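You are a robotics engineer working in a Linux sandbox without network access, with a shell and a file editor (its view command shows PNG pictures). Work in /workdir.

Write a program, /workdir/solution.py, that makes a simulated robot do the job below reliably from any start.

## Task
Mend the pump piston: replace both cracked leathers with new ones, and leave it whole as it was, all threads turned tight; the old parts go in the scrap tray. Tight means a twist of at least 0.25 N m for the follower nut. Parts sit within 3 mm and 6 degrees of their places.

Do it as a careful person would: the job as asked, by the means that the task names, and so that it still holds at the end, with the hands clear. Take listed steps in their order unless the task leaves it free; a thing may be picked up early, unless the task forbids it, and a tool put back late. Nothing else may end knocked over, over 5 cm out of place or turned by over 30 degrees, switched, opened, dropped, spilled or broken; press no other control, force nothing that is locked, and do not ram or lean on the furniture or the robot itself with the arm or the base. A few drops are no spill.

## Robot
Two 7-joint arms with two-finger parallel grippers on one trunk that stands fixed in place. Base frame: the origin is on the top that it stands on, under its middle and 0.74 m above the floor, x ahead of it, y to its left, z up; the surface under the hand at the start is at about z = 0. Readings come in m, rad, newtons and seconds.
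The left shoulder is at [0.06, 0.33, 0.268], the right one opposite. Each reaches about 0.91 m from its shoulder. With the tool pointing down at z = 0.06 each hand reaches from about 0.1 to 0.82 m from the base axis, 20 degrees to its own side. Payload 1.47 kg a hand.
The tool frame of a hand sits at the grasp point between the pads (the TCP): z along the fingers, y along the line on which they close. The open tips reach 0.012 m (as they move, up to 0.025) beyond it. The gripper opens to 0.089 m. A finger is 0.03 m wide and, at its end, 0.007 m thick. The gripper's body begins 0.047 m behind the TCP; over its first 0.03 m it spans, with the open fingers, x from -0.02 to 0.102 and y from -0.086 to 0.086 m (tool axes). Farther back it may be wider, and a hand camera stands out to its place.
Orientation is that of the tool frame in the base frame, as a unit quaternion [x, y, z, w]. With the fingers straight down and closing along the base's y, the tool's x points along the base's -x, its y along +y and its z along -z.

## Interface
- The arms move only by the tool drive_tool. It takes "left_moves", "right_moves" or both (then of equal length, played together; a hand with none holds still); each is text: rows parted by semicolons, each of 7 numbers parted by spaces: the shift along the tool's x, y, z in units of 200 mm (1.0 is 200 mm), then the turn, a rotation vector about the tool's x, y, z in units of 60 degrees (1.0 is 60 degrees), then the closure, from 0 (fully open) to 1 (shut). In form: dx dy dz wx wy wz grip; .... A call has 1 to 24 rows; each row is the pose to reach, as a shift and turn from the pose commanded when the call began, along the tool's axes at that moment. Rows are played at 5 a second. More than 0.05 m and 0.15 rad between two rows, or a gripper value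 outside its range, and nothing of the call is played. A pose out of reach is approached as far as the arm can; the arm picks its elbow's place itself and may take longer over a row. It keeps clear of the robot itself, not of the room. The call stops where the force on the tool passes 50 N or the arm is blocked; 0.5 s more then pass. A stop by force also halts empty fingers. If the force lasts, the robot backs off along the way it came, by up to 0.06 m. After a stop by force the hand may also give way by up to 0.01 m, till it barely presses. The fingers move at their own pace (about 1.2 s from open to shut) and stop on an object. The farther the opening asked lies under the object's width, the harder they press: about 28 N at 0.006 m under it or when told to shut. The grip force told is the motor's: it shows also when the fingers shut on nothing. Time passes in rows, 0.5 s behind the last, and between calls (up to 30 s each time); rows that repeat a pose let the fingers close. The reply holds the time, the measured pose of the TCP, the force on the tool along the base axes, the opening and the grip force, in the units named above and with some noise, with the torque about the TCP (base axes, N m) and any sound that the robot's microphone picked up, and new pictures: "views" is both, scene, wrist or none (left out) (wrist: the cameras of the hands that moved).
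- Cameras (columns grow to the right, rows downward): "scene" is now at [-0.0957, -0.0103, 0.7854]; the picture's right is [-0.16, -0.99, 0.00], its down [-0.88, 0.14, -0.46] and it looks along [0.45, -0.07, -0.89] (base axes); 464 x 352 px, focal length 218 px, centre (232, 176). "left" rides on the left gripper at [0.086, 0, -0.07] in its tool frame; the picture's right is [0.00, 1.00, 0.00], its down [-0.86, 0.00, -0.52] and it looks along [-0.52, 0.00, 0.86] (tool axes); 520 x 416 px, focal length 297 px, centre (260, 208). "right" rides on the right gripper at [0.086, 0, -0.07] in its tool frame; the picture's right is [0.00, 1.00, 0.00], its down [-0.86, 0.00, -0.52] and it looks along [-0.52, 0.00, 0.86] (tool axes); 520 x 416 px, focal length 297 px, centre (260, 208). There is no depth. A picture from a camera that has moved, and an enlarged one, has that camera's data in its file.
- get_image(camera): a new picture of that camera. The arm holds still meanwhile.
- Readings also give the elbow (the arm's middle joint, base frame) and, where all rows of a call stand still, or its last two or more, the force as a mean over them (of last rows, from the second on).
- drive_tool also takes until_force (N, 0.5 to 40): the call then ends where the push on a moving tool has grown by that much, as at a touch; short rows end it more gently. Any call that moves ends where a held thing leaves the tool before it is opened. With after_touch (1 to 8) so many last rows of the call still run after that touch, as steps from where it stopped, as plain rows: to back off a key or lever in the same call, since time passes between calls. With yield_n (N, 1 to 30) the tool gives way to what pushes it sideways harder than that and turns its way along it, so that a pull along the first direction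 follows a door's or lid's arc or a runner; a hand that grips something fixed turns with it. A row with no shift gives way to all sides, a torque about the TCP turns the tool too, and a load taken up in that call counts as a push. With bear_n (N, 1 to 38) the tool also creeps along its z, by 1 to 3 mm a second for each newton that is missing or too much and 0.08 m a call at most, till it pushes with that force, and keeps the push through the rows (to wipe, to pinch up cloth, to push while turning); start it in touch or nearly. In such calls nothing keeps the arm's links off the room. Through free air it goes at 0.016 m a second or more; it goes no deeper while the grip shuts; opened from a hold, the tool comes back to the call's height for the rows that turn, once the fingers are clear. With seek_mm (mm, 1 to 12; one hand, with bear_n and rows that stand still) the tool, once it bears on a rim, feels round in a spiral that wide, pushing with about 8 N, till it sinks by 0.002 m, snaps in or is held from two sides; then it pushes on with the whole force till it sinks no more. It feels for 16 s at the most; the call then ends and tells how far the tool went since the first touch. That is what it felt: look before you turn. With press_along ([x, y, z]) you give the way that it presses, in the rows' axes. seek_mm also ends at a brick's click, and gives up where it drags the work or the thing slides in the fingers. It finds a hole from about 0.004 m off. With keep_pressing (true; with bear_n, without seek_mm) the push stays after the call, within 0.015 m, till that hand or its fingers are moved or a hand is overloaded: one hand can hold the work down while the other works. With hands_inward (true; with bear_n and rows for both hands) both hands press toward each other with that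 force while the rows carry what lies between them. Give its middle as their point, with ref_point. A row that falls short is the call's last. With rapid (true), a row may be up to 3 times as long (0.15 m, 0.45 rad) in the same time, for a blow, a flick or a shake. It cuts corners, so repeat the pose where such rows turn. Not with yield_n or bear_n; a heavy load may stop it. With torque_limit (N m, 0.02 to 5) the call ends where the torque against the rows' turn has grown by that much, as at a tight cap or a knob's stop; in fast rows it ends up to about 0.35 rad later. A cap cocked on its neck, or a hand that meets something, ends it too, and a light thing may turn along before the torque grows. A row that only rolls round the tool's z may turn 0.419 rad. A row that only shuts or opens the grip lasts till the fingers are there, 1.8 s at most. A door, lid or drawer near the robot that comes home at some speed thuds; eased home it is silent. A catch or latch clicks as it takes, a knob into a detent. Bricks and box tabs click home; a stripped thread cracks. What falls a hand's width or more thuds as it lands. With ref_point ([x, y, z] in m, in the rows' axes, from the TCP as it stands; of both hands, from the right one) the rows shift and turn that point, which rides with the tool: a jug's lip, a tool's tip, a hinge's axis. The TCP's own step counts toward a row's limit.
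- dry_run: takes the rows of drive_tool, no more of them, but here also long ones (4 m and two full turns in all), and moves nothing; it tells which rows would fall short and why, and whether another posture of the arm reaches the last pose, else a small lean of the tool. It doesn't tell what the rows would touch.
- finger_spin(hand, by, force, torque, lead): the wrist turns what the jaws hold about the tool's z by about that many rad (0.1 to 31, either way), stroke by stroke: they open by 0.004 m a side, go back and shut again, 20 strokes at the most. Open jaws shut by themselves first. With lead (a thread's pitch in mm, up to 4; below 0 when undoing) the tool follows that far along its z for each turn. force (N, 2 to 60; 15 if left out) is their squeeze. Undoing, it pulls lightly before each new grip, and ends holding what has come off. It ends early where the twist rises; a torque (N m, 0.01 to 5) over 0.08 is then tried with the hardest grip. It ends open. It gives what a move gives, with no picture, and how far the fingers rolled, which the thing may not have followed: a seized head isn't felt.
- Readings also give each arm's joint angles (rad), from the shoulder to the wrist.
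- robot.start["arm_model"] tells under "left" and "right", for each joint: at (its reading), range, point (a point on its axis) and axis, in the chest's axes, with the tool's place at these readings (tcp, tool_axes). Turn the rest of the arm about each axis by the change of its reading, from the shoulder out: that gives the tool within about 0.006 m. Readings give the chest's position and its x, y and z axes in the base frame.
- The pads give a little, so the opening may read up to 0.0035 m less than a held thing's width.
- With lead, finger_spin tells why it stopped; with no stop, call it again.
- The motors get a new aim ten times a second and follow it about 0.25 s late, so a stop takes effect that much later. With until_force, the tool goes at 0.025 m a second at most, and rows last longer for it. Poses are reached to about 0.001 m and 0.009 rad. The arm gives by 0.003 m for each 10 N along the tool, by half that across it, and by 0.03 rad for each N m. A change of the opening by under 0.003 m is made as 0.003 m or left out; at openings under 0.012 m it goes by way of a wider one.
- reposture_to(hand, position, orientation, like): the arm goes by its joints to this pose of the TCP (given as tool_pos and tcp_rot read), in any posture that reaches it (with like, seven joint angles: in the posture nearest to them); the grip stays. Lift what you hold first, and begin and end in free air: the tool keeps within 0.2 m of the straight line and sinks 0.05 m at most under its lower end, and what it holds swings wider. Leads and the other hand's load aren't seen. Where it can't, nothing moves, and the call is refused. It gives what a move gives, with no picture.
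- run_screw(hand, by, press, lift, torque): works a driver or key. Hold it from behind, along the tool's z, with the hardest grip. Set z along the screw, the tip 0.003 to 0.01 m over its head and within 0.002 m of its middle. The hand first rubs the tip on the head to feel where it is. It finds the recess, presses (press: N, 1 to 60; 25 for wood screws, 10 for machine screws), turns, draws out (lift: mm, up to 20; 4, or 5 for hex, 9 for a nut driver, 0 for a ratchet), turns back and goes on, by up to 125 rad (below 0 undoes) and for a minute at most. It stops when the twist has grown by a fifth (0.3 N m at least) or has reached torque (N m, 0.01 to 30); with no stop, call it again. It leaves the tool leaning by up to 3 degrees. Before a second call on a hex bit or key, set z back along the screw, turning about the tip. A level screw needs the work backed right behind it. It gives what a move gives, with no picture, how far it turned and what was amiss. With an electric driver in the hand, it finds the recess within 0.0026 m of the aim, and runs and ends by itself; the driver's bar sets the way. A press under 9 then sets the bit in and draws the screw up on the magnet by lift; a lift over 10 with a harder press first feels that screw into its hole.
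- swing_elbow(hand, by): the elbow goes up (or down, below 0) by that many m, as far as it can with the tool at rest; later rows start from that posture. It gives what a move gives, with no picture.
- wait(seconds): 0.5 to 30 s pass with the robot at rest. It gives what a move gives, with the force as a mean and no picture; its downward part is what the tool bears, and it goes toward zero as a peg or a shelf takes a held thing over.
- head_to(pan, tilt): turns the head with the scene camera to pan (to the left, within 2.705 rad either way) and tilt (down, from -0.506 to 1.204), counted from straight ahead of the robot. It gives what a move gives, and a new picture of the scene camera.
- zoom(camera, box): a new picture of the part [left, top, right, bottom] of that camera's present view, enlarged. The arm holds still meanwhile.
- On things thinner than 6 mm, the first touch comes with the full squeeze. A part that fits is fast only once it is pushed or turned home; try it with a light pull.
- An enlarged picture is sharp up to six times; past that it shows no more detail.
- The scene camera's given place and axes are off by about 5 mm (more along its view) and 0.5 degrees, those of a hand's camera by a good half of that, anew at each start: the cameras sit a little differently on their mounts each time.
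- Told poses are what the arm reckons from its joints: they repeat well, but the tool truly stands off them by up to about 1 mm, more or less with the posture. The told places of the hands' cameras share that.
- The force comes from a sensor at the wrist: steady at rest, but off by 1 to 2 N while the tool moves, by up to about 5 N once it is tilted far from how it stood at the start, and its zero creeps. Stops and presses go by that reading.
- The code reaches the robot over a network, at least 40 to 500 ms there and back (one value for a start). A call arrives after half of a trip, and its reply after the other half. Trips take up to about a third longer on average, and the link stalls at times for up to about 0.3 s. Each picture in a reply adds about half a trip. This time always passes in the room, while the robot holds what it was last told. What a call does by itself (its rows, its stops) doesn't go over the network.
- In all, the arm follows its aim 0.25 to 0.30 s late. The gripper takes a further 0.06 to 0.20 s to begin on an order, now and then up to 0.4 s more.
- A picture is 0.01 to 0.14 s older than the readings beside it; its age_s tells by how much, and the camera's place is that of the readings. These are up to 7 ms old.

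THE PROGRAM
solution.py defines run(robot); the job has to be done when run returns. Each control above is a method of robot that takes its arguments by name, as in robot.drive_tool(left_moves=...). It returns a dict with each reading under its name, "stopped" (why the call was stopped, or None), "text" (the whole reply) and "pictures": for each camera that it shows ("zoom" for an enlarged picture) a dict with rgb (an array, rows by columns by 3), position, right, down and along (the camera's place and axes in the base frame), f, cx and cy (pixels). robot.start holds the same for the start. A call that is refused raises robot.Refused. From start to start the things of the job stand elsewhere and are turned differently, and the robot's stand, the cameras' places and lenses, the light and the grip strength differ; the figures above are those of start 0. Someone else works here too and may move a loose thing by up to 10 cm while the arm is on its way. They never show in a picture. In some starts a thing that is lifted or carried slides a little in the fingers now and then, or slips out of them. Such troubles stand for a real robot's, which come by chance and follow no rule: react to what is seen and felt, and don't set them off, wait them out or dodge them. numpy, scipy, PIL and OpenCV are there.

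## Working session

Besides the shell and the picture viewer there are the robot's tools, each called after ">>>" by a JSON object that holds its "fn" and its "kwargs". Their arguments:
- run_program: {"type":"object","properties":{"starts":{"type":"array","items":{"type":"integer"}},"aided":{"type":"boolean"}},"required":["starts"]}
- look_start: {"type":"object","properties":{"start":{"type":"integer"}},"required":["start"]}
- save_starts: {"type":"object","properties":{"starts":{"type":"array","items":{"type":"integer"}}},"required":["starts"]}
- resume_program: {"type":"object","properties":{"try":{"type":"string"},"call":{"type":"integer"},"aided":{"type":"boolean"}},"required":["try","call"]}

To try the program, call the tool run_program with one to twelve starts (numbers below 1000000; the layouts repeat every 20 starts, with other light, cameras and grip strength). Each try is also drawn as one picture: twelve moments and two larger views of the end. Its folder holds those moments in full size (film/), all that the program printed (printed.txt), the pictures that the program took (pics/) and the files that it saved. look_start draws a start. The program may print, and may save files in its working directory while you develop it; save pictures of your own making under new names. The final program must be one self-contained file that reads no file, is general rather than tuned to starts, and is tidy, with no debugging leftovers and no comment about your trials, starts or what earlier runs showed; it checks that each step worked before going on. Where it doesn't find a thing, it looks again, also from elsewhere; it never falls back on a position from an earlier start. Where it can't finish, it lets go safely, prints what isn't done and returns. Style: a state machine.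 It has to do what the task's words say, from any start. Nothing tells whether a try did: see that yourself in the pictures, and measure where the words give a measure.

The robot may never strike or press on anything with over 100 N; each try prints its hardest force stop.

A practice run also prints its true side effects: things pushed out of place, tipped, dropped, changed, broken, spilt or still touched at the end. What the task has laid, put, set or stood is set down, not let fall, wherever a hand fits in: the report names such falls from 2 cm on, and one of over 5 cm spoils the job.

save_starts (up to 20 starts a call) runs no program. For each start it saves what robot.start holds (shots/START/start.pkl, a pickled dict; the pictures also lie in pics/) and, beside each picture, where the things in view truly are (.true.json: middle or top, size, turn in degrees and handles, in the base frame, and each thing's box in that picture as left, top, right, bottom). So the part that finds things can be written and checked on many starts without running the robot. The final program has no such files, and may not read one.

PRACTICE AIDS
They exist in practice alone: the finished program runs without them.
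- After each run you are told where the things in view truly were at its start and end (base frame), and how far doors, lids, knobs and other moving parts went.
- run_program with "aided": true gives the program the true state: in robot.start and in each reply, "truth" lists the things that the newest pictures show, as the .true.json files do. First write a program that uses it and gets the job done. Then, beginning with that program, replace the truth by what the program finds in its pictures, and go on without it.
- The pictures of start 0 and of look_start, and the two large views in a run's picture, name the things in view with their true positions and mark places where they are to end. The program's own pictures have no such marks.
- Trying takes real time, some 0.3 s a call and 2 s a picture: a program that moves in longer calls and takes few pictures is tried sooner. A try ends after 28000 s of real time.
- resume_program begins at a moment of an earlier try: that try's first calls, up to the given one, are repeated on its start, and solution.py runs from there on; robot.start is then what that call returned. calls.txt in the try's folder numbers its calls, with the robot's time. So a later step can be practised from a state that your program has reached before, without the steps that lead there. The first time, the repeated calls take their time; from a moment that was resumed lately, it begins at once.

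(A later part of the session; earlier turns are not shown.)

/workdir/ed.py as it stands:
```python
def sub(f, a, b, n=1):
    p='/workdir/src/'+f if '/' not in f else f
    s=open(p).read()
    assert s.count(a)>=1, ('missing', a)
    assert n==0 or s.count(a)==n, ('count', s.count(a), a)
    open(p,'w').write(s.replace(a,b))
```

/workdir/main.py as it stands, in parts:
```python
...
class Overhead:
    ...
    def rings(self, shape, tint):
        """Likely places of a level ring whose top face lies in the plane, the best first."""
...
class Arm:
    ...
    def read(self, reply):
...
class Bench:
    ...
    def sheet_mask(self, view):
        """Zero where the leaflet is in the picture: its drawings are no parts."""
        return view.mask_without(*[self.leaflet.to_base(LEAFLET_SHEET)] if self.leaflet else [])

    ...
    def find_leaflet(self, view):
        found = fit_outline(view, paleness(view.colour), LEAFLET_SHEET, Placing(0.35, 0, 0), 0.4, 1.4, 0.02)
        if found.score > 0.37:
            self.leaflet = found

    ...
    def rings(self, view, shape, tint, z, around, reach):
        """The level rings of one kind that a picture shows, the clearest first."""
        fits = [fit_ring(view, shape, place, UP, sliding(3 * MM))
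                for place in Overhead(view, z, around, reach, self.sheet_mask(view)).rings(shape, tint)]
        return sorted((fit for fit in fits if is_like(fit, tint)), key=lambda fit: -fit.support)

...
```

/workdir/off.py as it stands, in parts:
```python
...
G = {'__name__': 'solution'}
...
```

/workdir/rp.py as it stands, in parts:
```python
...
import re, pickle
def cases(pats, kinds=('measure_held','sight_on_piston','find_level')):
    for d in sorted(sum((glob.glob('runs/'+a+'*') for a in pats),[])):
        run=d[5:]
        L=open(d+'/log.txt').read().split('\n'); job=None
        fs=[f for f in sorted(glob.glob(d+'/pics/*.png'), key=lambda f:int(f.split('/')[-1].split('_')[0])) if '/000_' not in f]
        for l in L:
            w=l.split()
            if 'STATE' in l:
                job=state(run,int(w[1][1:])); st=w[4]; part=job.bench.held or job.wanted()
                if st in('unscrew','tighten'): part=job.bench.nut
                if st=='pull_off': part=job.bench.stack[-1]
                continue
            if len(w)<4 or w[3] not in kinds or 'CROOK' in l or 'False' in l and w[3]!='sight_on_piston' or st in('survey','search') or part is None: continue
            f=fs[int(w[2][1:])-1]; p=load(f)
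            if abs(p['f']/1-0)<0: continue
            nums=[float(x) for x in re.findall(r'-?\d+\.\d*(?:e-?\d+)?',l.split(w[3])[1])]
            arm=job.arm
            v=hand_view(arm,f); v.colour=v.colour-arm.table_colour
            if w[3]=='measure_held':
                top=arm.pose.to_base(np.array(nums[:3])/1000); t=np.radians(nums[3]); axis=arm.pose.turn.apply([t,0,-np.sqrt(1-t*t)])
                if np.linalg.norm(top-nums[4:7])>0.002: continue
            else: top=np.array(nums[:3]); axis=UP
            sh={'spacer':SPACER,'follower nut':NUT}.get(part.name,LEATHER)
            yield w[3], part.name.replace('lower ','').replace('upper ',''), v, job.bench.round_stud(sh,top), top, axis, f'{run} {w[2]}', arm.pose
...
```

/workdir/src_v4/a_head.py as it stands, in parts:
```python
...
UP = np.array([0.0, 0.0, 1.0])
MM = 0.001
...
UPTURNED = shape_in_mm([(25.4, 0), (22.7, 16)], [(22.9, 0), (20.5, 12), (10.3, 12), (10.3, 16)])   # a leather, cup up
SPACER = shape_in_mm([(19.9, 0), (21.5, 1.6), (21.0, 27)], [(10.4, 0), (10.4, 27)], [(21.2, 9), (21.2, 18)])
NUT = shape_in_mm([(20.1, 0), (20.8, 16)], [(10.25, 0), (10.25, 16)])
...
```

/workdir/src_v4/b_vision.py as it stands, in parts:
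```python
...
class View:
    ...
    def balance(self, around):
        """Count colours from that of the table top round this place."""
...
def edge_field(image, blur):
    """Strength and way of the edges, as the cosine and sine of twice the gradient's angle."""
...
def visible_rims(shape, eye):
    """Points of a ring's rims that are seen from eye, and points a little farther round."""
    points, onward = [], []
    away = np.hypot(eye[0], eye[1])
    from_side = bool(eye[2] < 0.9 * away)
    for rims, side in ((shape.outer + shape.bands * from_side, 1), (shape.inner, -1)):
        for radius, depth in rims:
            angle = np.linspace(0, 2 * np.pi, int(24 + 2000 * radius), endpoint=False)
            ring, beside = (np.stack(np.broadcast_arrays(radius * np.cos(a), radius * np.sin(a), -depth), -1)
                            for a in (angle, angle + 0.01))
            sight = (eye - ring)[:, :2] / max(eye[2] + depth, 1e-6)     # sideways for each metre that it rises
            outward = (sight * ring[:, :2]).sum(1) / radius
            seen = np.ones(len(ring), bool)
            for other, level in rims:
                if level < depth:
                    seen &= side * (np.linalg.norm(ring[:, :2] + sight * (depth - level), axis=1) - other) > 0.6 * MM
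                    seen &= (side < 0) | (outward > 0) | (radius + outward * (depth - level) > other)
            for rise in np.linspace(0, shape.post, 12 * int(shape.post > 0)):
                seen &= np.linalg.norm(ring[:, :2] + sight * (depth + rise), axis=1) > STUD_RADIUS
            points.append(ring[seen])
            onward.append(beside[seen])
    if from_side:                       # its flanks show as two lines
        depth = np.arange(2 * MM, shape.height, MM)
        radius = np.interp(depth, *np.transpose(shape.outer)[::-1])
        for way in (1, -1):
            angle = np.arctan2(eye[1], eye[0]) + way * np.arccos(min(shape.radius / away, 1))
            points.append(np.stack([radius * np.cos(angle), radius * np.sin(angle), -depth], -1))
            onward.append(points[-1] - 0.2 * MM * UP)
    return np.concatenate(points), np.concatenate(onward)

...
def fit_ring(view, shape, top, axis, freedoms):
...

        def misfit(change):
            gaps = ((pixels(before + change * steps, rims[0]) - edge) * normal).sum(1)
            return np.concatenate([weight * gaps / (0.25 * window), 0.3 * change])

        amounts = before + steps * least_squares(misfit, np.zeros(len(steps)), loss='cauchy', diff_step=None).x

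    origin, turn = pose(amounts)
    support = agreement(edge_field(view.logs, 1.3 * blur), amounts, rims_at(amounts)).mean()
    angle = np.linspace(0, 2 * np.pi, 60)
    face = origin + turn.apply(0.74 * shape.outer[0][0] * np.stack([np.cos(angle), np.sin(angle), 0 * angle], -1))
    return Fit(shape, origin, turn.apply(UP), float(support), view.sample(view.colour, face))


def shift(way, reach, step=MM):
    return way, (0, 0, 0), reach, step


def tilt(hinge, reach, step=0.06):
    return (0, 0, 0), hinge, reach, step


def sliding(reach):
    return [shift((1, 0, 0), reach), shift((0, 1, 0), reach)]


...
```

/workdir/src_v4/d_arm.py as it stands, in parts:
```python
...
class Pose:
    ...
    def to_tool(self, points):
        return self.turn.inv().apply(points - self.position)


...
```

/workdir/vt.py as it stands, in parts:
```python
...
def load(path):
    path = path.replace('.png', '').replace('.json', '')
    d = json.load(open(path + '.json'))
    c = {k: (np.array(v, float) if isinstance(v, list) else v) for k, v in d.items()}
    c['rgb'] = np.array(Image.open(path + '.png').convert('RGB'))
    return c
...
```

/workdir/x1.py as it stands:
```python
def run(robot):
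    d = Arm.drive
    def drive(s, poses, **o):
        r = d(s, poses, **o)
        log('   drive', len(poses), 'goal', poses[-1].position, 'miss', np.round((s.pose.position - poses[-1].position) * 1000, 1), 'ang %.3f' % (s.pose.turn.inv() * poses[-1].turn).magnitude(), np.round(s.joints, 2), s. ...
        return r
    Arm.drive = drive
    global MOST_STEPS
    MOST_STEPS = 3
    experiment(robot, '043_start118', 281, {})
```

```bash
cd /workdir && cat > /tmp/e.py <<'EOF'
from ed import sub
sub('b_vision.py', "edge_field(view.logs, 1.3 * blur)", "edge_field(view.logs, 2 * blur)")
sub('a_head.py', "[(21.2, 9), (21.2, 18)])", "[(21.2, 18)])")
EOF
cp main.py /tmp/main_old.py; python3 /tmp/e.py; python3 build.py dev.py
cat > t27.py <<'EOF'
from off import *
import json, pickle
from multiprocessing import Pool
O={'__name__':'solution'}; exec(open('/tmp/main_old.py').read(),O)
N={'__name__':'solution'}; exec(open('main.py').read(),N)
out=pickle.load(open('/tmp/leaf.pkl','rb'))
def one(o):
    s=o[1]; f=o[3]; k=int(f.split('/')[-1].split('_')[0]); d=f.rsplit('/',1)[0]
    z=f'{d}/{k+1:03d}_zoom.png'
    if not os.path.exists(z): return []
    T=json.load(open(f'shots/{s%20}/pics/000_scene.true.json'))['things']; res=[]
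    for j,M in enumerate((O,N)):
        h=M['View'](load(f)).balance(np.array([0.27,0,0])); b=M['Bench'](); b.find_leaflet(h)
        v=M['View'](load(z)); v.colour-=h.table
        for name,shape,tint in (('new leather','LEATHER','orange'),('spacer','SPACER','grey'),('nut','NUT','brass')):
            sh,ti=M[shape],M[tint]
            for place in M['Overhead'](v,sh.height,(0.25,0),0.5,b.sheet_mask(v)).rings(sh,ti):
                fit=M['fit_ring'](v,sh,place,UP,M['sliding'](3*MM))
                true=any(t['name']==name and np.linalg.norm(fit.top[:2]-t['centre'][:2])<0.02 for t in T)
                if ti(fit.colour).mean()>0.5: res.append((j,name,true,fit.support,s,fit.top))
    return res
with Pool(2) as P: R=sum(P.map(one,out),[])
for name in ('new leather','spacer','nut'):
  for j in (0,1):
    t=sorted(r[3] for r in R if r[0]==j and r[1]==name and r[2]); f=sorted((r for r in R if r[0]==j and r[1]==name and not r[2]),key=lambda r:-r[3])
    print(name,j,'true',len(t),np.round(t[:4],2),'false',len(f),[(round(r[3],2),r[4],np.round(r[5][:2],2).tolist()) for r in f[:4]])
EOF
time python3 t27.py
```

```text
new leather 0 true 97 [0.56 0.57 0.57 0.57] false 211 [(0.34, 3, [0.25, -0.09]), (0.33, 103, [0.25, -0.09]), (0.32, 44, [0.26, -0.14]), (0.32, 41, [0.26, -0.1])]
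new leather 1 true 97 [0.51 0.53 0.54 0.54] false 211 [(0.38, 106, [0.34, 0.13]), (0.36, 6, [0.33, 0.12]), (0.36, 26, [0.33, 0.13]), (0.35, 3, [0.25, -0.09])]
spacer 0 true 0 [] false 324 [(0.31, 103, [0.3, -0.11]), (0.31, 3, [0.3, -0.11]), (0.31, 0, [0.29, -0.11]), (0.3, 6, [0.49, -0.15])]
spacer 1 true 0 [] false 324 [(0.35, 103, [0.3, -0.11]), (0.34, 3, [0.3, -0.11]), (0.32, 6, [0.49, -0.15]), (0.29, 26, [0.36, 0.17])]
nut 0 true 0 [] false 54 [(0.68, 44, [0.36, -0.13]), (0.68, 108, [0.3, -0.07]), (0.67, 0, [0.35, -0.11]), (0.65, 107, [0.36, -0.14])]
nut 1 true 0 [] false 54 [(0.72, 108, [0.3, -0.07]), (0.72, 44, [0.36, -0.13]), (0.72, 34, [0.37, -0.13]), (0.7, 102, [0.37, -0.14])]
real	1m10.907s
user	2m10.926s
sys	0m4.951s
```

```bash
cd /workdir && cat > /tmp/e.py <<'EOF'
from ed import sub
sub('b_vision.py', "edge_field(view.logs, 2 * blur)", "edge_field(view.logs, 0.75 + 0.22 * MM * scale)")
EOF
python3 /tmp/e.py; python3 build.py dev.py; python3 t27.py | head -4
cat > t28.py <<'EOF'
from rp import *
import collections
from multiprocessing import Pool
O={'__name__':'solution'}; exec(open('/tmp/main_old.py').read(),O)
def work(pat):
    out=[]
    for kind,name,v,shape,top,axis,tag,pose in cases([pat]):
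        x,y,z=pose.turn.as_matrix().T
        fr={'measure_held':[shift(x,2*MM),shift(y,MM),shift(z,2*MM,1.3*MM),tilt(y,0.06)],'find_level':sliding(3*MM)}.get(kind,[*sliding(MM),shift(UP,2*MM)])
        old=replace(shape,bands=O['SPACER'].bands) if name=='spacer' else shape
        a=O['fit_ring'](v,old,top,axis,fr); b=_fit(v,shape,top,axis,fr)
        out.append((kind,name,a.support,b.support,np.linalg.norm(a.top-b.top)*1000,tag))
    return out
_fit=G['_fit']
with Pool(2) as P: A=sum(P.map(work,['051_start1007','051_start1038','043_start119','043_start118','043_start115','041_start106']),[])
R=collections.defaultdict(list)
for k,n,a,b,d,t in A: R[k,n].append((a,b,d))
for k,v in sorted(R.items()): v=np.array(v); print(k,len(v),'min',np.round(v.min(0)[:2],2),'med',np.round(np.median(v,0),2),'maxd %.2f'%v[:,2].max())
EOF
time python3 t28.py
```

```text
new leather 0 true 97 [0.56 0.57 0.57 0.57] false 211 [(0.34, 3, [0.25, -0.09]), (0.33, 103, [0.25, -0.09]), (0.32, 44, [0.26, -0.14]), (0.32, 41, [0.26, -0.1])]
new leather 1 true 97 [0.56 0.57 0.57 0.57] false 211 [(0.34, 3, [0.25, -0.09]), (0.33, 103, [0.25, -0.09]), (0.32, 44, [0.26, -0.14]), (0.32, 41, [0.26, -0.1])]
spacer 0 true 0 [] false 324 [(0.31, 103, [0.3, -0.11]), (0.31, 3, [0.3, -0.11]), (0.31, 0, [0.29, -0.11]), (0.3, 6, [0.49, -0.15])]
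spacer 1 true 0 [] false 324 [(0.31, 103, [0.3, -0.11]), (0.31, 3, [0.3, -0.11]), (0.31, 0, [0.29, -0.11]), (0.3, 43, [0.31, -0.12])]
('find_level', 'folnut') 24 min [0.7  0.73] med [0.83 0.83 0.  ] maxd 0.00
('find_level', 'new leather') 46 min [0.64 0.71] med [0.84 0.85 0.  ] maxd 0.00
('find_level', 'spacer') 16 min [0.55 0.57] med [0.64 0.65 0.  ] maxd 0.10
('measure_held', 'cracked leather') 24 min [0.44 0.51] med [0.62 0.64 0.  ] maxd 0.00
('measure_held', 'folnut') 30 min [0.62 0.65] med [0.82 0.82 0.  ] maxd 0.00
('measure_held', 'new leather') 44 min [0.55 0.6 ] med [0.73 0.74 0.  ] maxd 0.00
('measure_held', 'spacer') 29 min [0.44 0.51] med [0.56 0.62 0.43] maxd 2.21
('sight_on_piston', 'folnut') 20 min [0.72 0.77] med [0.81 0.82 0.  ] maxd 0.00
('sight_on_piston', 'new leather') 13 min [0.41 0.6 ] med [0.62 0.69 0.  ] maxd 0.00
('sight_on_piston', 'spacer') 6 min [0.57 0.7 ] med [0.63 0.74 0.  ] maxd 0.00
real	0m16.743s
user	0m30.844s
sys	0m1.373s
```

```bash
cd /workdir && cat > t29.py <<'EOF'
from rp import *
from multiprocessing import Pool
_fit=G['_fit']
V={'both':[(21.2,9),(21.2,18)],'18':[(21.2,18)],'17':[(21.2,17)],'none':[], '16.5/18':[(21.0,17.2),(21.5,18.8)], '19':[(21.5,19)]}
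def work(pat):
    out=[]
    for kind,name,v,shape,top,axis,tag,pose in cases([pat],('measure_held',)):
        if name!='spacer': continue
        x,y,z=pose.turn.as_matrix().T
        fr=[shift(x,5*MM),shift(y,MM),shift(z,4*MM,1.3*MM),tilt(y,0.15)]
        row=[]
        for k,b in V.items():
            f=_fit(v,replace(shape,bands=tuple((r*MM,d*MM) for r,d in b)),top,axis,fr)
            t=pose.to_tool(f.top)*1000; a=pose.turn.inv().apply(f.axis)
            row.append([f.support,t[0],t[2],np.degrees(a[0]),f.top[2]*1000])
        out.append((tag,shape.post>0 and top[2]<0.14,row))
    return out
with Pool(2) as P: A=sum(P.map(work,['051_start10','051_start11','043_start11[0-4]','043_start11[5-9]','041_start10[2-9]']),[])
on=np.array([r for t,o,r in A if o]); off_=np.array([r for t,o,r in A if not o and abs(r[0][3])<5])
for i,k in enumerate(V):
    print(k,'on stud',len(on),np.round(on[:,i].mean(0),2),np.round(on[:,i].std(0),2),'| free',len(off_),np.round(off_[:,i].mean(0)[:4],2),np.round(off_[:,i].std(0)[:4],2))
EOF
time python3 t29.py
```

```text
both on stud 25 [  0.6    0.19   2.84  -0.62 131.4 ] [0.05 0.65 0.5  0.98 0.39] | free 101 [ 0.64  0.31  2.64 -0.06] [0.06 0.79 0.63 0.48]
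18 on stud 25 [  0.63  -0.17   2.97  -1.12 131.27] [0.06 0.52 0.51 0.82 0.43] | free 101 [ 0.67 -0.14  2.84 -0.51] [0.06 0.78 0.73 0.61]
17 on stud 25 [  0.61  -0.89   3.54  -0.68 130.7 ] [0.03 0.8  0.64 1.76 0.66] | free 101 [ 0.67 -1.13  3.62  0.12] [0.05 0.49 0.47 0.32]
none on stud 25 [  0.63  -0.88   3.43  -0.34 130.8 ] [0.03 0.6  0.59 1.06 0.56] | free 101 [ 0.69 -0.79  3.34 -0.11] [0.05 0.49 0.54 0.36]
16.5/18 on stud 25 [  0.62  -0.76   3.55  -1.12 130.69] [0.03 0.78 0.59 2.04 0.56] | free 101 [ 0.68 -0.95  3.47 -0.01] [0.04 0.48 0.48 0.31]
19 on stud 25 [  0.62  -1.21   3.69   0.1  130.55] [0.05 0.96 1.03 1.53 0.91] | free 101 [ 0.69 -0.94  3.46 -0.02] [0.05 0.48 0.48 0.32]
real	0m48.066s
user	1m16.571s
sys	0m5.520s
```

```bash
cd /workdir && cat > /tmp/e.py <<'EOF'
from ed import sub
sub('a_head.py', "[(21.2, 18)])", "[(21.2, 9), (21.2, 18)])")
sub('b_vision.py', '''    from_side = bool(eye[2] < 0.9 * away)
    for rims, side in ((shape.outer + shape.bands * from_side, 1), (shape.inner, -1)):''', '''    for rims, side in ((shape.outer + shape.bands * bool(eye[2] < 0.6 * away), 1), (shape.inner, -1)):''')
sub('b_vision.py', "    if from_side:                       # its flanks show as two lines", "    if eye[2] < 0.9 * away:             # from the side its flanks show as two lines")
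EOF
python3 /tmp/e.py; python3 build.py dev.py; python3 lint.py; python3 t28.py | grep spacer
```

```text
1685 lines
('find_level', 'spacer') 16 min [0.55 0.57] med [0.64 0.67 0.  ] maxd 0.68
('measure_held', 'spacer') 29 min [0.44 0.51] med [0.56 0.66 1.31] maxd 2.22
('sight_on_piston', 'spacer') 6 min [0.57 0.7 ] med [0.63 0.74 0.  ] maxd 0.00
```

>>> {"fn": "run_program", "kwargs": {"starts": [122,123,124,125,126,127,128,129,130,131,132,133]}}

```text
start 122: the program ran to its end; ended at 629 s after 278 calls; force stops 0; side effects: none; picture: runs/052_start122/film.png
truly, at the start (base frame, m): spacer ring middle [0.28, -0.11, 0.117], turned -90.0 degrees; new leather middle [0.21, 0.155, 0.008], turned -79.0 degrees; new leather middle [0.334, 0.134, 0.008], turned 43.0 degrees; follower nut middle [0.28, -0.11, 0.143], turned -90.0 degrees; cracked leather middle [0.28, -0.11, 0.096], turned -90.0 degrees; cracked leather middle [0.28, -0.11, 0.127], turned -90.0 degrees; scrap tray top [0.29, -0.36, 0.004], turned -93.0 degrees; leaflet middle [0.523, 0.014, 0.133], turned -87.0 degrees; scrap tray middle [0.29, -0.36, 0.014], turned -93.0 degrees
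truly, at the end (base frame, m): spacer ring middle [0.28, -0.11, 0.117], turned -91.0 degrees; new leather middle [0.28, -0.11, 0.127], turned -81.0 degrees; new leather middle [0.28, -0.109, 0.096], turned 39.0 degrees; follower nut middle [0.28, -0.11, 0.143], turned 51.0 degrees; cracked leather middle [0.289, -0.394, 0.012], turned -88.0 degrees; cracked leather middle [0.292, -0.322, 0.012], turned -88.0 degrees; scrap tray top [0.29, -0.36, 0.004], turned -93.0 degrees
The piston is mended and the nut is tight.

start 123: the program ran to its end; ended at 237 s after 159 calls; force stops 0; side effects: none; picture: runs/052_start123/film.png
truly, at the start (base frame, m): new leather middle [0.191, 0.091, 0.008], turned -48.0 degrees; new leather middle [0.277, 0.014, 0.008], turned 145.0 degrees; follower nut middle [0.276, -0.092, 0.143], turned -45.0 degrees; cracked leather middle [0.276, -0.092, 0.096], turned -45.0 degrees; cracked leather middle [0.276, -0.092, 0.127], turned -45.0 degrees; scrap tray top [0.46, -0.262, 0.004], turned -48.0 degrees; leaflet middle [0.501, 0.043, 0.133], turned -40.0 degrees; scrap tray middle [0.46, -0.262, 0.014], turned -48.0 degrees
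truly, at the end (base frame, m): spacer ring middle [0.276, -0.092, 0.117], turned -45.0 degrees; new leather middle [0.191, 0.091, 0.008], turned -48.0 degrees; new leather middle [0.277, 0.014, 0.008], turned 145.0 degrees; follower nut middle [0.276, -0.092, 0.143], turned -45.0 degrees; cracked leather middle [0.276, -0.092, 0.096], turned -45.0 degrees; cracked leather middle [0.276, -0.092, 0.127], turned -45.0 degrees; scrap tray top [0.46, -0.262, 0.004], turned -48.0 degrees
calibrate: the looks at the nut disagree
calibrate: the looks at the nut disagree
calibrate: the looks at the nut disagree
calibrate: the looks at the nut disagree
calibrate: the looks at the nut disagree
calibrate: the looks at the nut disagree
calibrate: the looks at the nut disagree
calibrate: the looks at the nut disagree
Not done: the lower cracked leather is not in the scrap tray; the upper cracked leather is not in the scrap tray; the lower new leather is not on the piston; the upper new leather is not on the piston; the nut is not turned tight.

start 124: the program ran to its end; ended at 613 s after 252 calls; force stops 0; side effects: none; picture: runs/052_start124/film.png
truly, at the start (base frame, m): spacer ring middle [0.28, -0.11, 0.117], turned -90.0 degrees; new leather middle [0.221, 0.025, 0.008], turned 76.0 degrees; new leather middle [0.228, 0.216, 0.008], turned -147.0 degrees; follower nut middle [0.28, -0.11, 0.143], turned -90.0 degrees; cracked leather middle [0.28, -0.11, 0.096], turned -90.0 degrees; cracked leather middle [0.28, -0.11, 0.127], turned -90.0 degrees; scrap tray top [0.29, -0.36, 0.004], turned -93.0 degrees; leaflet middle [0.548, -0.047, 0.133], turned -103.0 degrees; scrap tray middle [0.29, -0.36, 0.014], turned -93.0 degrees
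truly, at the end (base frame, m): spacer ring middle [0.28, -0.11, 0.117], turned -90.0 degrees; new leather middle [0.28, -0.11, 0.096], turned 74.0 degrees; new leather middle [0.28, -0.11, 0.127], turned -148.0 degrees; follower nut middle [0.28, -0.11, 0.143], turned -128.0 degrees; cracked leather middle [0.29, -0.396, 0.012], turned -88.0 degrees; cracked leather middle [0.292, -0.324, 0.012], turned -88.0 degrees; scrap tray top [0.29, -0.36, 0.004], turned -93.0 degrees
The piston is mended and the nut is tight.

start 125: the program ran to its end; ended at 702 s after 287 calls; force stops 0; side effects: none; picture: runs/052_start125/film.png
truly, at the start (base frame, m): spacer ring middle [0.28, -0.11, 0.117], turned -90.0 degrees; new leather middle [0.196, 0.059, 0.008], turned -108.0 degrees; new leather middle [0.329, 0.059, 0.008], turned -116.0 degrees; follower nut middle [0.28, -0.11, 0.143], turned -90.0 degrees; cracked leather middle [0.28, -0.11, 0.096], turned -90.0 degrees; cracked leather middle [0.28, -0.11, 0.127], turned -90.0 degrees; scrap tray top [0.29, -0.36, 0.004], turned -93.0 degrees; leaflet middle [0.592, -0.067, 0.133], turned -92.0 degrees; scrap tray middle [0.29, -0.36, 0.014], turned -93.0 degrees
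truly, at the end (base frame, m): spacer ring middle [0.28, -0.11, 0.117], turned -86.0 degrees; new leather middle [0.28, -0.11, 0.096], turned -102.0 degrees; new leather middle [0.28, -0.11, 0.127], turned 3.0 degrees; follower nut middle [0.28, -0.11, 0.143], turned -128.0 degrees; cracked leather middle [0.29, -0.394, 0.012], turned -88.0 degrees; cracked leather middle [0.293, -0.322, 0.012], turned -83.0 degrees; scrap tray top [0.29, -0.36, 0.004], turned -93.0 degrees
thread_on: stopped in row 6 (right hand): the held thing left the tool
The piston is mended and the nut is tight.

start 126: the program ran to its end; ended at 584 s after 300 calls; force stops 0; side effects: none; picture: runs/052_start126/film.png
truly, at the start (base frame, m): spacer ring middle [0.332, 0.149, 0.117], turned -135.0 degrees; new leather middle [0.265, 0.078, 0.008], turned -149.0 degrees; new leather middle [0.436, 0.227, 0.008], turned 92.0 degrees; follower nut middle [0.332, 0.149, 0.143], turned -135.0 degrees; cracked leather middle [0.332, 0.149, 0.096], turned -135.0 degrees; cracked leather middle [0.332, 0.149, 0.127], turned -135.0 degrees; scrap tray top [0.163, -0.035, 0.004], turned -138.0 degrees; leaflet middle [0.583, 0.033, 0.133], turned -129.0 degrees
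truly, at the end (base frame, m): spacer ring middle [0.332, 0.149, 0.117], turned -134.0 degrees; new leather middle [0.333, 0.149, 0.127], turned 77.0 degrees; new leather middle [0.332, 0.148, 0.096], turned 105.0 degrees; follower nut middle [0.332, 0.149, 0.143], turned -172.0 degrees; cracked leather middle [0.137, -0.057, 0.012], turned -179.0 degrees; cracked leather middle [0.193, -0.007, 0.012], turned -169.0 degrees; scrap tray top [0.163, -0.035, 0.004], turned -138.0 degrees
The piston is mended and the nut is tight.

start 127: the program ran to its end; ended at 593 s after 275 calls; force stops 0; side effects: none; picture: runs/052_start127/film.png
truly, at the start (base frame, m): spacer ring middle [0.28, -0.11, 0.117], turned -90.0 degrees; new leather middle [0.327, 0.094, 0.008], turned 120.0 degrees; new leather middle [0.167, -0.073, 0.008], turned -7.0 degrees; follower nut middle [0.28, -0.11, 0.143], turned -90.0 degrees; cracked leather middle [0.28, -0.11, 0.096], turned -90.0 degrees; cracked leather middle [0.28, -0.11, 0.127], turned -90.0 degrees; scrap tray top [0.29, -0.36, 0.004], turned -93.0 degrees; leaflet middle [0.515, -0.208, 0.133], turned -90.0 degrees; scrap tray middle [0.29, -0.36, 0.014], turned -93.0 degrees
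truly, at the end (base frame, m): spacer ring middle [0.281, -0.109, 0.117], turned -44.0 degrees; new leather middle [0.28, -0.11, 0.127], turned 120.0 degrees; new leather middle [0.28, -0.11, 0.096], turned -38.0 degrees; follower nut middle [0.28, -0.11, 0.143], turned -128.0 degrees; cracked leather middle [0.29, -0.396, 0.012], turned -88.0 degrees; cracked leather middle [0.295, -0.324, 0.012], turned -89.0 degrees; scrap tray top [0.29, -0.36, 0.004], turned -93.0 degrees
fetch: the upper new leather has moved
The piston is mended and the nut is tight.

start 128: the program ran to its end; ended at 726 s after 341 calls; force stops 0; side effects: none; picture: runs/052_start128/film.png
truly, at the start (base frame, m): new leather middle [0.322, -0.042, 0.008], turned -12.0 degrees; new leather middle [0.338, 0.138, 0.008], turned 86.0 degrees; follower nut middle [0.23, -0.06, 0.143], turned -90.0 degrees; cracked leather middle [0.23, -0.06, 0.096], turned -90.0 degrees; cracked leather middle [0.23, -0.06, 0.127], turned -90.0 degrees; scrap tray top [0.24, -0.31, 0.004], turned -93.0 degrees; leaflet middle [0.511, 0.006, 0.133], turned -85.0 degrees; scrap tray middle [0.24, -0.31, 0.014], turned -93.0 degrees
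truly, at the end (base frame, m): new leather middle [0.23, -0.06, 0.127], turned 31.0 degrees; new leather middle [0.23, -0.06, 0.096], turned 50.0 degrees; follower nut middle [0.23, -0.06, 0.143], turned -132.0 degrees; cracked leather middle [0.238, -0.344, 0.012], turned -88.0 degrees; cracked leather middle [0.239, -0.276, 0.012], turned -88.0 degrees; scrap tray top [0.24, -0.31, 0.004], turned -93.0 degrees
calibrate: the looks at the nut disagree
calibrate: the looks at the nut disagree
calibrate: the looks at the nut disagree
fetch: the lower new leather has moved
The piston is mended and the nut is tight.

start 129: the program ran to its end; ended at 683 s after 300 calls; force stops 0; side effects: none; picture: runs/052_start129/film.png
truly, at the start (base frame, m): new leather middle [0.317, 0.104, 0.008], turned -11.0 degrees; new leather middle [0.218, 0.19, 0.008], turned -93.0 degrees; follower nut middle [0.23, -0.06, 0.143], turned -90.0 degrees; cracked leather middle [0.23, -0.06, 0.096], turned -90.0 degrees; cracked leather middle [0.23, -0.06, 0.127], turned -90.0 degrees; scrap tray top [0.24, -0.31, 0.004], turned -93.0 degrees; leaflet middle [0.556, -0.083, 0.133], turned -84.0 degrees; scrap tray middle [0.24, -0.31, 0.014], turned -93.0 degrees
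truly, at the end (base frame, m): spacer ring middle [0.23, -0.06, 0.117], turned -61.0 degrees; new leather middle [0.23, -0.06, 0.127], turned -13.0 degrees; new leather middle [0.23, -0.06, 0.096], turned -94.0 degrees; follower nut middle [0.23, -0.06, 0.143], turned 13.0 degrees; cracked leather middle [0.238, -0.347, 0.012], turned -88.0 degrees; cracked leather middle [0.243, -0.272, 0.012], turned -88.0 degrees; scrap tray top [0.24, -0.31, 0.004], turned -93.0 degrees
fetch: the spacer is not where it was
The piston is mended and the nut is tight.

start 130: the program ran to its end; ended at 795 s after 338 calls; force stops 0; side effects: none; picture: runs/052_start130/film.png
truly, at the start (base frame, m): new leather middle [0.289, 0.272, 0.008], turned -67.0 degrees; new leather middle [0.342, 0.006, 0.008], turned -139.0 degrees; follower nut middle [0.23, -0.06, 0.143], turned -90.0 degrees; cracked leather middle [0.23, -0.06, 0.096], turned -90.0 degrees; cracked leather middle [0.23, -0.06, 0.127], turned -90.0 degrees; scrap tray top [0.24, -0.31, 0.004], turned -93.0 degrees; leaflet middle [0.528, -0.131, 0.133], turned -97.0 degrees; scrap tray middle [0.24, -0.31, 0.014], turned -93.0 degrees
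truly, at the end (base frame, m): spacer ring middle [0.23, -0.06, 0.117], turned -89.0 degrees; new leather middle [0.23, -0.061, 0.096], turned -63.0 degrees; new leather middle [0.23, -0.061, 0.127], turned -147.0 degrees; follower nut middle [0.23, -0.06, 0.143], turned 13.0 degrees; cracked leather middle [0.241, -0.345, 0.012], turned -89.0 degrees; cracked leather middle [0.243, -0.273, 0.012], turned -89.0 degrees; scrap tray top [0.24, -0.31, 0.004], turned -93.0 degrees
fetch: the lower new leather has moved
fetch: the lower new leather has moved
fetch: the lower new leather has moved
The piston is mended and the nut is tight.

start 131: the program ran to its end; ended at 573 s after 288 calls; force stops 0; side effects: none; picture: runs/052_start131/film.png
truly, at the start (base frame, m): new leather middle [0.317, 0.088, 0.008], turned -166.0 degrees; new leather middle [0.171, 0.143, 0.008], turned -66.0 degrees; follower nut middle [0.23, -0.06, 0.143], turned -90.0 degrees; cracked leather middle [0.23, -0.06, 0.096], turned -90.0 degrees; cracked leather middle [0.23, -0.06, 0.127], turned -90.0 degrees; scrap tray top [0.24, -0.31, 0.004], turned -93.0 degrees; leaflet middle [0.534, -0.078, 0.133], turned -81.0 degrees; scrap tray middle [0.24, -0.31, 0.014], turned -93.0 degrees
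truly, at the end (base frame, m): spacer ring middle [0.23, -0.06, 0.117], turned -90.0 degrees; new leather middle [0.23, -0.06, 0.096], turned -168.0 degrees; new leather middle [0.23, -0.061, 0.127], turned -68.0 degrees; follower nut middle [0.23, -0.06, 0.143], turned 12.0 degrees; cracked leather middle [0.239, -0.34, 0.012], turned -89.0 degrees; cracked leather middle [0.244, -0.268, 0.012], turned -88.0 degrees; scrap tray top [0.24, -0.31, 0.004], turned -93.0 degrees
The piston is mended and the nut is tight.

start 132: the program ran to its end; ended at 658 s after 316 calls; force stops 0; side effects: none; picture: runs/052_start132/film.png
truly, at the start (base frame, m): new leather middle [0.341, -0.115, 0.008], turned -136.0 degrees; new leather middle [0.186, 0.091, 0.008], turned -129.0 degrees; follower nut middle [0.23, -0.06, 0.143], turned -90.0 degrees; cracked leather middle [0.23, -0.06, 0.096], turned -90.0 degrees; cracked leather middle [0.23, -0.06, 0.127], turned -90.0 degrees; scrap tray top [0.24, -0.31, 0.004], turned -93.0 degrees; leaflet middle [0.531, -0.015, 0.133], turned -92.0 degrees; scrap tray middle [0.24, -0.31, 0.014], turned -93.0 degrees
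truly, at the end (base frame, m): new leather middle [0.23, -0.06, 0.127], turned -138.0 degrees; new leather middle [0.23, -0.06, 0.096], turned -145.0 degrees; follower nut middle [0.23, -0.06, 0.143], turned -168.0 degrees; cracked leather middle [0.239, -0.342, 0.012], turned -88.0 degrees; cracked leather middle [0.242, -0.271, 0.012], turned -88.0 degrees; scrap tray top [0.24, -0.31, 0.004], turned -93.0 degrees
lay_aside: stopped in row 7 (right hand): the held thing left the tool
The piston is mended and the nut is tight.

start 133: the program ran to its end; ended at 602 s after 299 calls; force stops 0; side effects: none; picture: runs/052_start133/film.png
truly, at the start (base frame, m): new leather middle [0.194, 0.067, 0.008], turned 133.0 degrees; new leather middle [0.323, 0.074, 0.008], turned 3.0 degrees; follower nut middle [0.23, -0.06, 0.143], turned -90.0 degrees; cracked leather middle [0.23, -0.06, 0.096], turned -90.0 degrees; cracked leather middle [0.23, -0.06, 0.127], turned -90.0 degrees; scrap tray top [0.24, -0.31, 0.004], turned -93.0 degrees; leaflet middle [0.544, -0.174, 0.133], turned -78.0 degrees; scrap tray middle [0.24, -0.31, 0.014], turned -93.0 degrees
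truly, at the end (base frame, m): spacer ring middle [0.23, -0.06, 0.117], turned -90.0 degrees; new leather middle [0.229, -0.06, 0.096], turned 132.0 degrees; new leather middle [0.23, -0.06, 0.127], turned -2.0 degrees; follower nut middle [0.23, -0.06, 0.143], turned -169.0 degrees; cracked leather middle [0.238, -0.345, 0.012], turned -88.0 degrees; cracked leather middle [0.242, -0.272, 0.012], turned -88.0 degrees; scrap tray top [0.24, -0.31, 0.004], turned -93.0 degrees
fetch: the upper new leather has moved
The piston is mended and the nut is tight.
```

```bash
cd /workdir && grep -E "fit s|STATE|TROUBLE|calibrate " runs/052_start123/log.txt | head -30 | cut -c1-150; grep -E "fit s|STATE|TROUBLE|calibrate " runs/052_start128/log.txt | head -30 | cut -c1-150; grep -h "calibrate \[.*stud" runs/05*/log.txt runs/04[13]*/log.txt | sed -E 's/.*calibrate //; s/ stud.*//' | tr -d '[]' | awk '{printf "%5.1f %5.1f %5.1f %5.1f %5.1f %5.1f |%s", $1,$2,$3,$4,$5,$6, NR%4?"":"\n"}'
```

```text
   0.0 #0 p0 STATE survey  [ 1.  -0.8 -0.4  2.2 -0.3  1.7 -2.4] [ 0.5 -0.   0.1  1.6  0.   1.5 -2.6]
  33.2 #13 p2 STATE calibrate  [ 0.1 -0.6 -0.   1.6 -0.   2.2 -1.5]
  38.3 #18 p4       fit s0.98 d [6.21 2.94 6.23] col [-0.15  0.14  0.57]
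  43.2 #21 p5       fit s0.93 d [-3.48 -3.05 -2.88] col [-1.02  0.24  0.6 ]
  50.9 #25 p6       fit s0.96 d [ 2.66 -4.43 -1.56] col [0.04 0.12 0.53]
  55.2 #28 p7       fit s0.90 d [-0.01 -1.53 -2.98] col [-0.61  0.15  0.55]
  55.2 #28 p7   TROUBLE the looks at the nut disagree ['calibrate']
  55.2 #28 p7 STATE recover  [ 0.1 -0.6  0.6  2.6  0.4  1.1 -1. ]
  59.1 #30 p7 STATE calibrate  [ 0.1 -0.6  0.6  2.5  0.4  1.2 -1. ]
  63.0 #36 p9       fit s0.98 d [6.11 2.53 5.66] col [-0.07  0.14  0.57]
  67.8 #39 p10       fit s0.92 d [-3.35 -2.75 -2.49] col [-1.08  0.24  0.61]
  75.9 #43 p11       fit s0.98 d [ 2.59 -4.21 -1.13] col [0.12 0.12 0.53]
  80.2 #46 p12       fit s0.89 d [-0.01 -1.41 -2.37] col [-0.5   0.15  0.55]
  80.2 #46 p12   TROUBLE the looks at the nut disagree ['calibrate']
  80.2 #46 p12 STATE recover  [ 0.2 -0.6  0.6  2.6  0.4  1.1 -1. ]
  84.1 #48 p12 STATE calibrate  [ 0.2 -0.6  0.6  2.5  0.3  1.2 -1. ]
  87.7 #54 p14       fit s0.98 d [5.86 2.57 5.94] col [0.02 0.14 0.56]
  92.5 #57 p15       fit s0.92 d [-3.07 -2.73 -2.52] col [-1.13  0.24  0.63]
 100.3 #61 p16       fit s0.98 d [ 3.04 -4.14 -1.62] col [0.12 0.12 0.53]
 104.6 #64 p17       fit s0.89 d [ 0.08 -1.19 -2.47] col [-0.58  0.15  0.56]
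 104.6 #64 p17   TROUBLE the looks at the nut disagree ['calibrate']
 104.6 #64 p17 STATE recover  [ 0.2 -0.6  0.6  2.6  0.4  1.1 -1. ]
 108.3 #66 p17 STATE calibrate  [ 0.2 -0.6  0.6  2.5  0.3  1.2 -1. ]
 111.9 #72 p19       fit s0.98 d [6.44 2.96 6.01] col [-0.11  0.14  0.57]
 116.8 #75 p20       fit s0.93 d [-3.73 -3.16 -2.8 ] col [-1.12  0.25  0.61]
 124.5 #79 p21       fit s0.97 d [ 2.44 -4.56 -1.92] col [0.05 0.12 0.53]
 128.8 #82 p22       fit s0.89 d [-0.45 -1.51 -2.83] col [-0.56  0.15  0.56]
 128.8 #82 p22   TROUBLE the looks at the nut disagree ['calibrate']
 128.8 #82 p22 STATE recover  [ 0.2 -0.5  0.6  2.6  0.3  1.1 -1. ]
 132.6 #84 p22 STATE calibrate  [ 0.2 -0.6  0.6  2.5  0.3  1.2 -1. ]
   0.0 #0 p0 STATE survey  [ 1.2 -0.7 -0.4  2.  -0.3  1.8 -2.4] [ 0.8 -0.3 -0.2  2.  -0.   1.4 -2.5]
  18.4 #11 p2 STATE calibrate  [ 0.1 -0.6  0.   1.6 -0.   2.2 -1.5]
  23.2 #16 p4       fit s0.79 d [ 0.9  10.25  3.4 ] col [-0.5   0.17  0.61]
  27.6 #19 p5       fit s0.91 d [-1.36 -5.29 -8.51] col [-1.1  0.4  0.6]
  35.0 #23 p6       fit s0.95 d [ 1.34 -5.96 -7.58] col [-0.09  0.13  0.56]
  39.0 #26 p7       fit s0.89 d [-0.12 -3.84 -7.32] col [-0.4   0.16  0.55]
  39.0 #26 p7   TROUBLE the looks at the nut disagree ['calibrate']
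  39.0 #26 p7 STATE recover  [ 0.1 -0.7  0.8  2.6  0.5  1.1 -1. ]
  42.7 #28 p7 STATE calibrate  [ 0.1 -0.7  0.8  2.5  0.5  1.2 -1. ]
  46.0 #34 p9       fit s0.81 d [ 0.66 10.19  3.47] col [-0.49  0.17  0.62]
  50.4 #37 p10       fit s0.91 d [-1.37 -5.2  -8.3 ] col [-1.06  0.41  0.63]
  57.7 #41 p11       fit s0.95 d [ 1.67 -5.77 -7.49] col [-0.13  0.13  0.56]
  61.8 #44 p12       fit s0.87 d [ 0.04 -3.67 -7.58] col [-0.42  0.16  0.56]
  61.8 #44 p12   TROUBLE the looks at the nut disagree ['calibrate']
  61.8 #44 p12 STATE recover  [ 0.2 -0.6  0.8  2.6  0.5  1.1 -0.9]
  65.2 #46 p12 STATE calibrate  [ 0.2 -0.7  0.7  2.5  0.5  1.2 -0.9]
  68.5 #52 p14       fit s0.81 d [0.83 9.98 3.69] col [-0.38  0.17  0.61]
  72.9 #55 p15       fit s0.94 d [-1.53 -4.93 -8.93] col [-0.97  0.4   0.62]
  80.2 #59 p16       fit s0.95 d [ 1.58 -5.61 -7.93] col [-0.05  0.13  0.56]
  84.5 #62 p17       fit s0.87 d [-0.01 -3.29 -7.52] col [-0.33  0.16  0.56]
  84.5 #62 p17   TROUBLE the looks at the nut disagree ['calibrate']
  84.5 #62 p17 STATE recover  [ 0.2 -0.6  0.8  2.6  0.5  1.1 -0.9]
  87.9 #64 p17 STATE calibrate  [ 0.2 -0.7  0.7  2.5  0.4  1.2 -0.9]
  91.4 #70 p19       fit s0.88 d [ 1.1   6.52 -2.91] col [-0.25  0.17  0.61]
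  95.9 #73 p20       fit s0.90 d [-1.92 -1.4  -2.21] col [-1.    0.41  0.6 ]
 103.2 #77 p21       fit s0.95 d [ 0.9  -2.05 -1.7 ] col [0.14 0.13 0.55]
 107.2 #80 p22       fit s0.89 d [-0.53 -0.19 -1.01] col [-0.28  0.16  0.56]
 107.2 #80 p22    calibrate [ 0.0807  2.8447 -2.7193 -3.9415 -2.568  -1.8439] stud [ 0.2292 -0.0598  0.147 ]
 107.2 #80 p22 STATE unscrew  [ 0.2 -0.6  0.7  2.6  0.4  1.1 -0.9]
 183.2 #88 p23       fit s0.84 d [-0.02  0.04  3.45] col [-1.02  0.48  0.6 ]
  0.4  -2.2  -0.4  -0.7   1.6   0.8 |  1.9  -1.3  -3.1  -5.6  -2.1  -1.7 | -0.4   1.1  -3.3  -2.5   0.9   0.5 | -3.9  -0.4  -5.3  -2.3   1.4   1.5 |
  1.7  -0.9  -5.0  -3.8   0.5  -0.1 |  1.9   0.2  -1.0  -1.7  -0.2  -0.6 | -1.0   0.7  -0.1  -5.4   1.0   2.0 |  2.6   0.3  -4.1  -0.2   4.2   1.5 |
 -2.1  -2.0  -3.1  -8.0  -1.6   0.9 | -1.0  -2.3   1.5  -7.6   3.8   2.1 | -0.2  -1.1  -0.0  -6.2   2.4   1.6 | -1.8  -2.2  -6.7  -4.5   1.4   1.3 |
 -1.2   1.2  -1.1  -5.0  -1.4  -0.8 |  0.1   2.8  -2.7  -3.9  -2.6  -1.8 |  3.4  -0.6  -6.7  -5.5   3.6   1.5 |  0.1   0.7  -3.6   2.3   6.1   2.2 |
 -0.7   0.9  -5.5   0.0   0.2   0.4 |  2.6   0.5   3.3  -2.9  -0.9  -1.5 | -1.2  -0.5  -1.0  -7.4  -2.2  -1.1 |  1.0  -1.4  -0.8  -4.2   3.0   1.7 |
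 -3.4  -0.8   4.0  -3.5  -0.4   1.1 | -0.4  -4.0  -1.8  -7.7  -0.4  -0.7 |  1.4  -0.0   0.1  -0.6   5.7   3.6 |  0.5   0.5   4.4  -3.8   0.0  -0.5 |
  0.1   0.8   0.2  -0.8  -1.0  -1.0 |  2.2  -2.7  -5.4  -7.4  -1.2  -0.8 | -0.9  -0.8   4.5  -3.4  -2.5  -0.8 | -2.5   0.8  -4.8  -2.6   1.1   1.2 |
 -3.7  -2.0  -2.5  -7.2  -0.1   1.5 |  1.3   1.3   1.3  -5.0  -0.6  -0.2 |  1.5  -2.3   1.0   0.7  -0.4  -0.5 |  0.6   0.3  -0.6   7.2   5.5   3.7 |
  0.7  -0.2   4.8  -4.1   4.1   2.4 | -3.3   1.2  -3.0  -7.0   2.8   2.7 |  1.0  -3.2  -2.0  -3.7   2.2   0.4 | -3.1   2.7   2.0  -4.5   3.1   2.6 |
  0.2   0.0  -2.2  -4.2   8.1   4.2 | -0.4  -0.4   1.8 -10.3  -0.2  -0.7 | -1.6  -1.5   3.0   0.6   1.2   0.8 |  3.0   0.2  -4.0  -2.0   1.7   0.4 |
  0.1  -2.0  -7.3  -3.0  -4.3  -2.2 |
```

```bash
cd /workdir && sed -n '/STATE fetch lower/,/STATE thread_on/p' runs/052_start130/log.txt | cut -c1-150 | head -60; grep "calibrate \[" runs/052_start130/log.txt
```

```text
 339.7 #125 p25 STATE fetch lower new leather [ 0.6 -1.4 -0.9  3.1 -0.9  1.4 -1. ]
 346.4 #128 p25    reposture right [-0.1 -0.9  0.   2.2  0.   1.8 -1.6]
 346.4 #129 p25    plan right yaw -90 lean 0.0 via [[0.251, -0.343, 0.4], [0.281, 0.28, 0.22], [0.281, 0.28, 0.095]]
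 353.4 #132 p26       fit s0.84 d [ 7.76 -9.5   0.  ] col [-0.31  0.38  0.32]
 353.4 #132 p26    find_level lower new leather True [0.2885 0.2703 0.016 ]
 353.4 #133 p26    plan right yaw -90 lean 0.0 via [[0.281, 0.28, 0.221], [0.288, 0.27, 0.22], [0.288, 0.27, 0.095]]
 356.9 #136 p27       fit s0.84 d [-0.07  0.13  0.  ] col [-0.29  0.37  0.3 ]
 356.9 #136 p27    find_level lower new leather True [0.2884 0.2705 0.016 ]
 359.6 #138 p28       fit s0.88 d [-0.68  0.59  0.  ] col [-0.43  0.38  0.34]
 359.6 #138 p28    find_level lower new leather True [0.2877 0.2711 0.016 ]
 364.1 #140 p29       fit s0.05 d [6.42 2.95 0.  ] col [-0.2   0.   -0.01]
 364.1 #140 p29    find_level lower new leather True [0.2641 0.3351 0.016 ]
 364.1 #140 p29   TROUBLE the lower new leather has moved ['fetch']
 364.1 #140 p29 STATE recover lower new leather [-1.4 -1.   2.3  1.4  0.8  1.1 -0.8]
 375.8 #143 p29 STATE fetch lower new leather [-1.4 -0.8  2.2  1.2  0.7  1.5 -0.7]
 383.5 #147 p29    reposture right [ 1.1 -0.7 -0.3  1.6 -0.3  2.3 -1.5]
 386.9 #149 p29    reposture left [ 0.1 -0.6  0.   1.6 -0.   2.2 -1.5]
 386.9 #150 p29    plan left yaw -90 lean 0.0 via [[0.25, 0.319, 0.55], [0.264, 0.335, 0.22], [0.264, 0.335, 0.095]]
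 396.6 #154 p30       fit s0.88 d [ 2.07 -0.39  0.  ] col [-0.42  0.4   0.35]
 396.6 #154 p30    find_level lower new leather True [0.2661 0.3347 0.016 ]
 399.8 #156 p31       fit s0.77 d [-0.04  0.74  0.  ] col [-0.34  0.39  0.34]
 399.8 #156 p31    find_level lower new leather True [0.2661 0.3355 0.016 ]
 404.3 #158 p32       fit s0.63 d [-0.39  6.39  0.  ] col [-0.55  0.37  0.32]
 404.3 #158 p32    find_level lower new leather True [0.2657 0.3419 0.016 ]
 404.3 #158 p32   TROUBLE the lower new leather has moved ['fetch']
 404.3 #158 p32 STATE recover lower new leather [-0.3 -0.5  0.4  3.2  0.4  0.4  1.3]
 415.9 #161 p32 STATE fetch lower new leather [-0.3 -1.   0.2  2.8  0.2  1.4  1.3]
 415.9 #162 p32    plan left yaw -90 lean 0.0 via [[0.266, 0.336, 0.22], [0.266, 0.342, 0.22], [0.266, 0.342, 0.095]]
 418.9 #165 p33       fit s0.93 d [ 0.66 -7.27  0.  ] col [-0.26  0.37  0.31]
 418.9 #165 p33    find_level lower new leather True [0.2664 0.3346 0.016 ]
 418.9 #166 p33    plan left yaw -90 lean 0.0 via [[0.266, 0.341, 0.22], [0.266, 0.335, 0.22], [0.266, 0.335, 0.095]]
 422.3 #169 p34       fit s0.93 d [-0.18  0.16  0.  ] col [-0.25  0.37  0.31]
 422.3 #169 p34    find_level lower new leather True [0.2662 0.3348 0.016 ]
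 425.0 #171 p35       fit s0.77 d [-0.07  0.48  0.  ] col [-0.3   0.39  0.34]
 425.0 #171 p35    find_level lower new leather True [0.2661 0.3353 0.016 ]
 429.5 #173 p36       fit s0.67 d [0.01 5.43 0.  ] col [-0.54  0.36  0.32]
 429.5 #173 p36    find_level lower new leather True [0.2661 0.3407 0.016 ]
 429.5 #173 p36   TROUBLE the lower new leather has moved ['fetch']
 429.5 #173 p36 STATE recover lower new leather [-0.3 -0.4  0.4  3.2  0.4  0.4  1.3]
 441.3 #176 p36 STATE fetch lower new leather [-0.3 -1.   0.2  2.8  0.2  1.4  1.3]
 441.3 #177 p36    plan left yaw -90 lean 0.0 via [[0.266, 0.335, 0.221], [0.266, 0.341, 0.22], [0.266, 0.341, 0.095]]
 444.3 #180 p37       fit s0.90 d [-0.03 -5.77  0.  ] col [-0.26  0.37  0.3 ]
 444.3 #180 p37    find_level lower new leather True [0.2661 0.3349 0.016 ]
 446.9 #182 p38       fit s0.82 d [0.57 2.06 0.  ] col [-0.3   0.38  0.34]
 446.9 #182 p38    find_level lower new leather True [0.2667 0.337  0.016 ]
 451.4 #184 p39       fit s0.64 d [-0.57  4.18  0.  ] col [-0.53  0.37  0.33]
 451.4 #184 p39    find_level lower new leather True [0.2661 0.3412 0.016 ]
 458.2 #189 p40       fit s0.85 d [ 1.14 -8.61 -7.01] col [-0.55  0.36  0.31]
 458.2 #189 p40    measure_held [-8.5545  1.1548 16.2611] tilt -0.5 base [0.2667 0.3326 0.0484] gap 0.0507 F [-0.1 -0.4 -0.5]
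 458.2 #189 p40 STATE lay_aside lower new leather [-0.3 -0.7  0.4  3.1  0.4  0.7  1.3]
 458.2 #190 p40    plan left yaw -90 lean 0.0 via [[0.266, 0.341, 0.22], [0.339, 0.139, 0.22], [0.339, 0.139, 0.102]]
 467.2 #195 p42       fit s0.83 d [ 0.01 -0.07 -0.07] col [-0.67  0.37  0.32]
 467.2 #195 p42    measure_held [-8.6191  1.1663 16.3362] tilt -0.4 base [0.3387 0.1298 0.0611] gap 0.0507 F [-0.4 -0.5 -0.5]
 473.3 #197 p42     drive_tool stopped in row 11 (left hand): TOUCH
 477.1 #200 p43       fit s0.76 d [-0.09  3.07  0.  ] col [-0.31  0.39  0.37]
 477.1 #200 p43    find_level lower new leather True [0.3402 0.1327 0.016 ]
 477.1 #200 p43 STATE fetch lower new leather [-0.4 -0.4  1.   2.7  0.5  0.7  1.8]
 488.6 #204 p43    reposture left [ 1.1 -0.7 -0.3  1.6 -0.3  2.3 -1.5]
 492.0 #206 p43    reposture right [ 0.1 -0.6 -0.   1.6  0.   2.2 -1.5]
 492.0 #207 p43    plan right yaw -90 lean 0.0 via [[0.25, -0.32, 0.55], [0.34, 0.133, 0.22], [0.34, 0.133, 0.095]]
  44.6 #26 p7    calibrate [ 0.0566  0.6876 -3.5672  2.2765  6.1296  2.2355] stud [ 0.2297 -0.0605  0.147 ]
```

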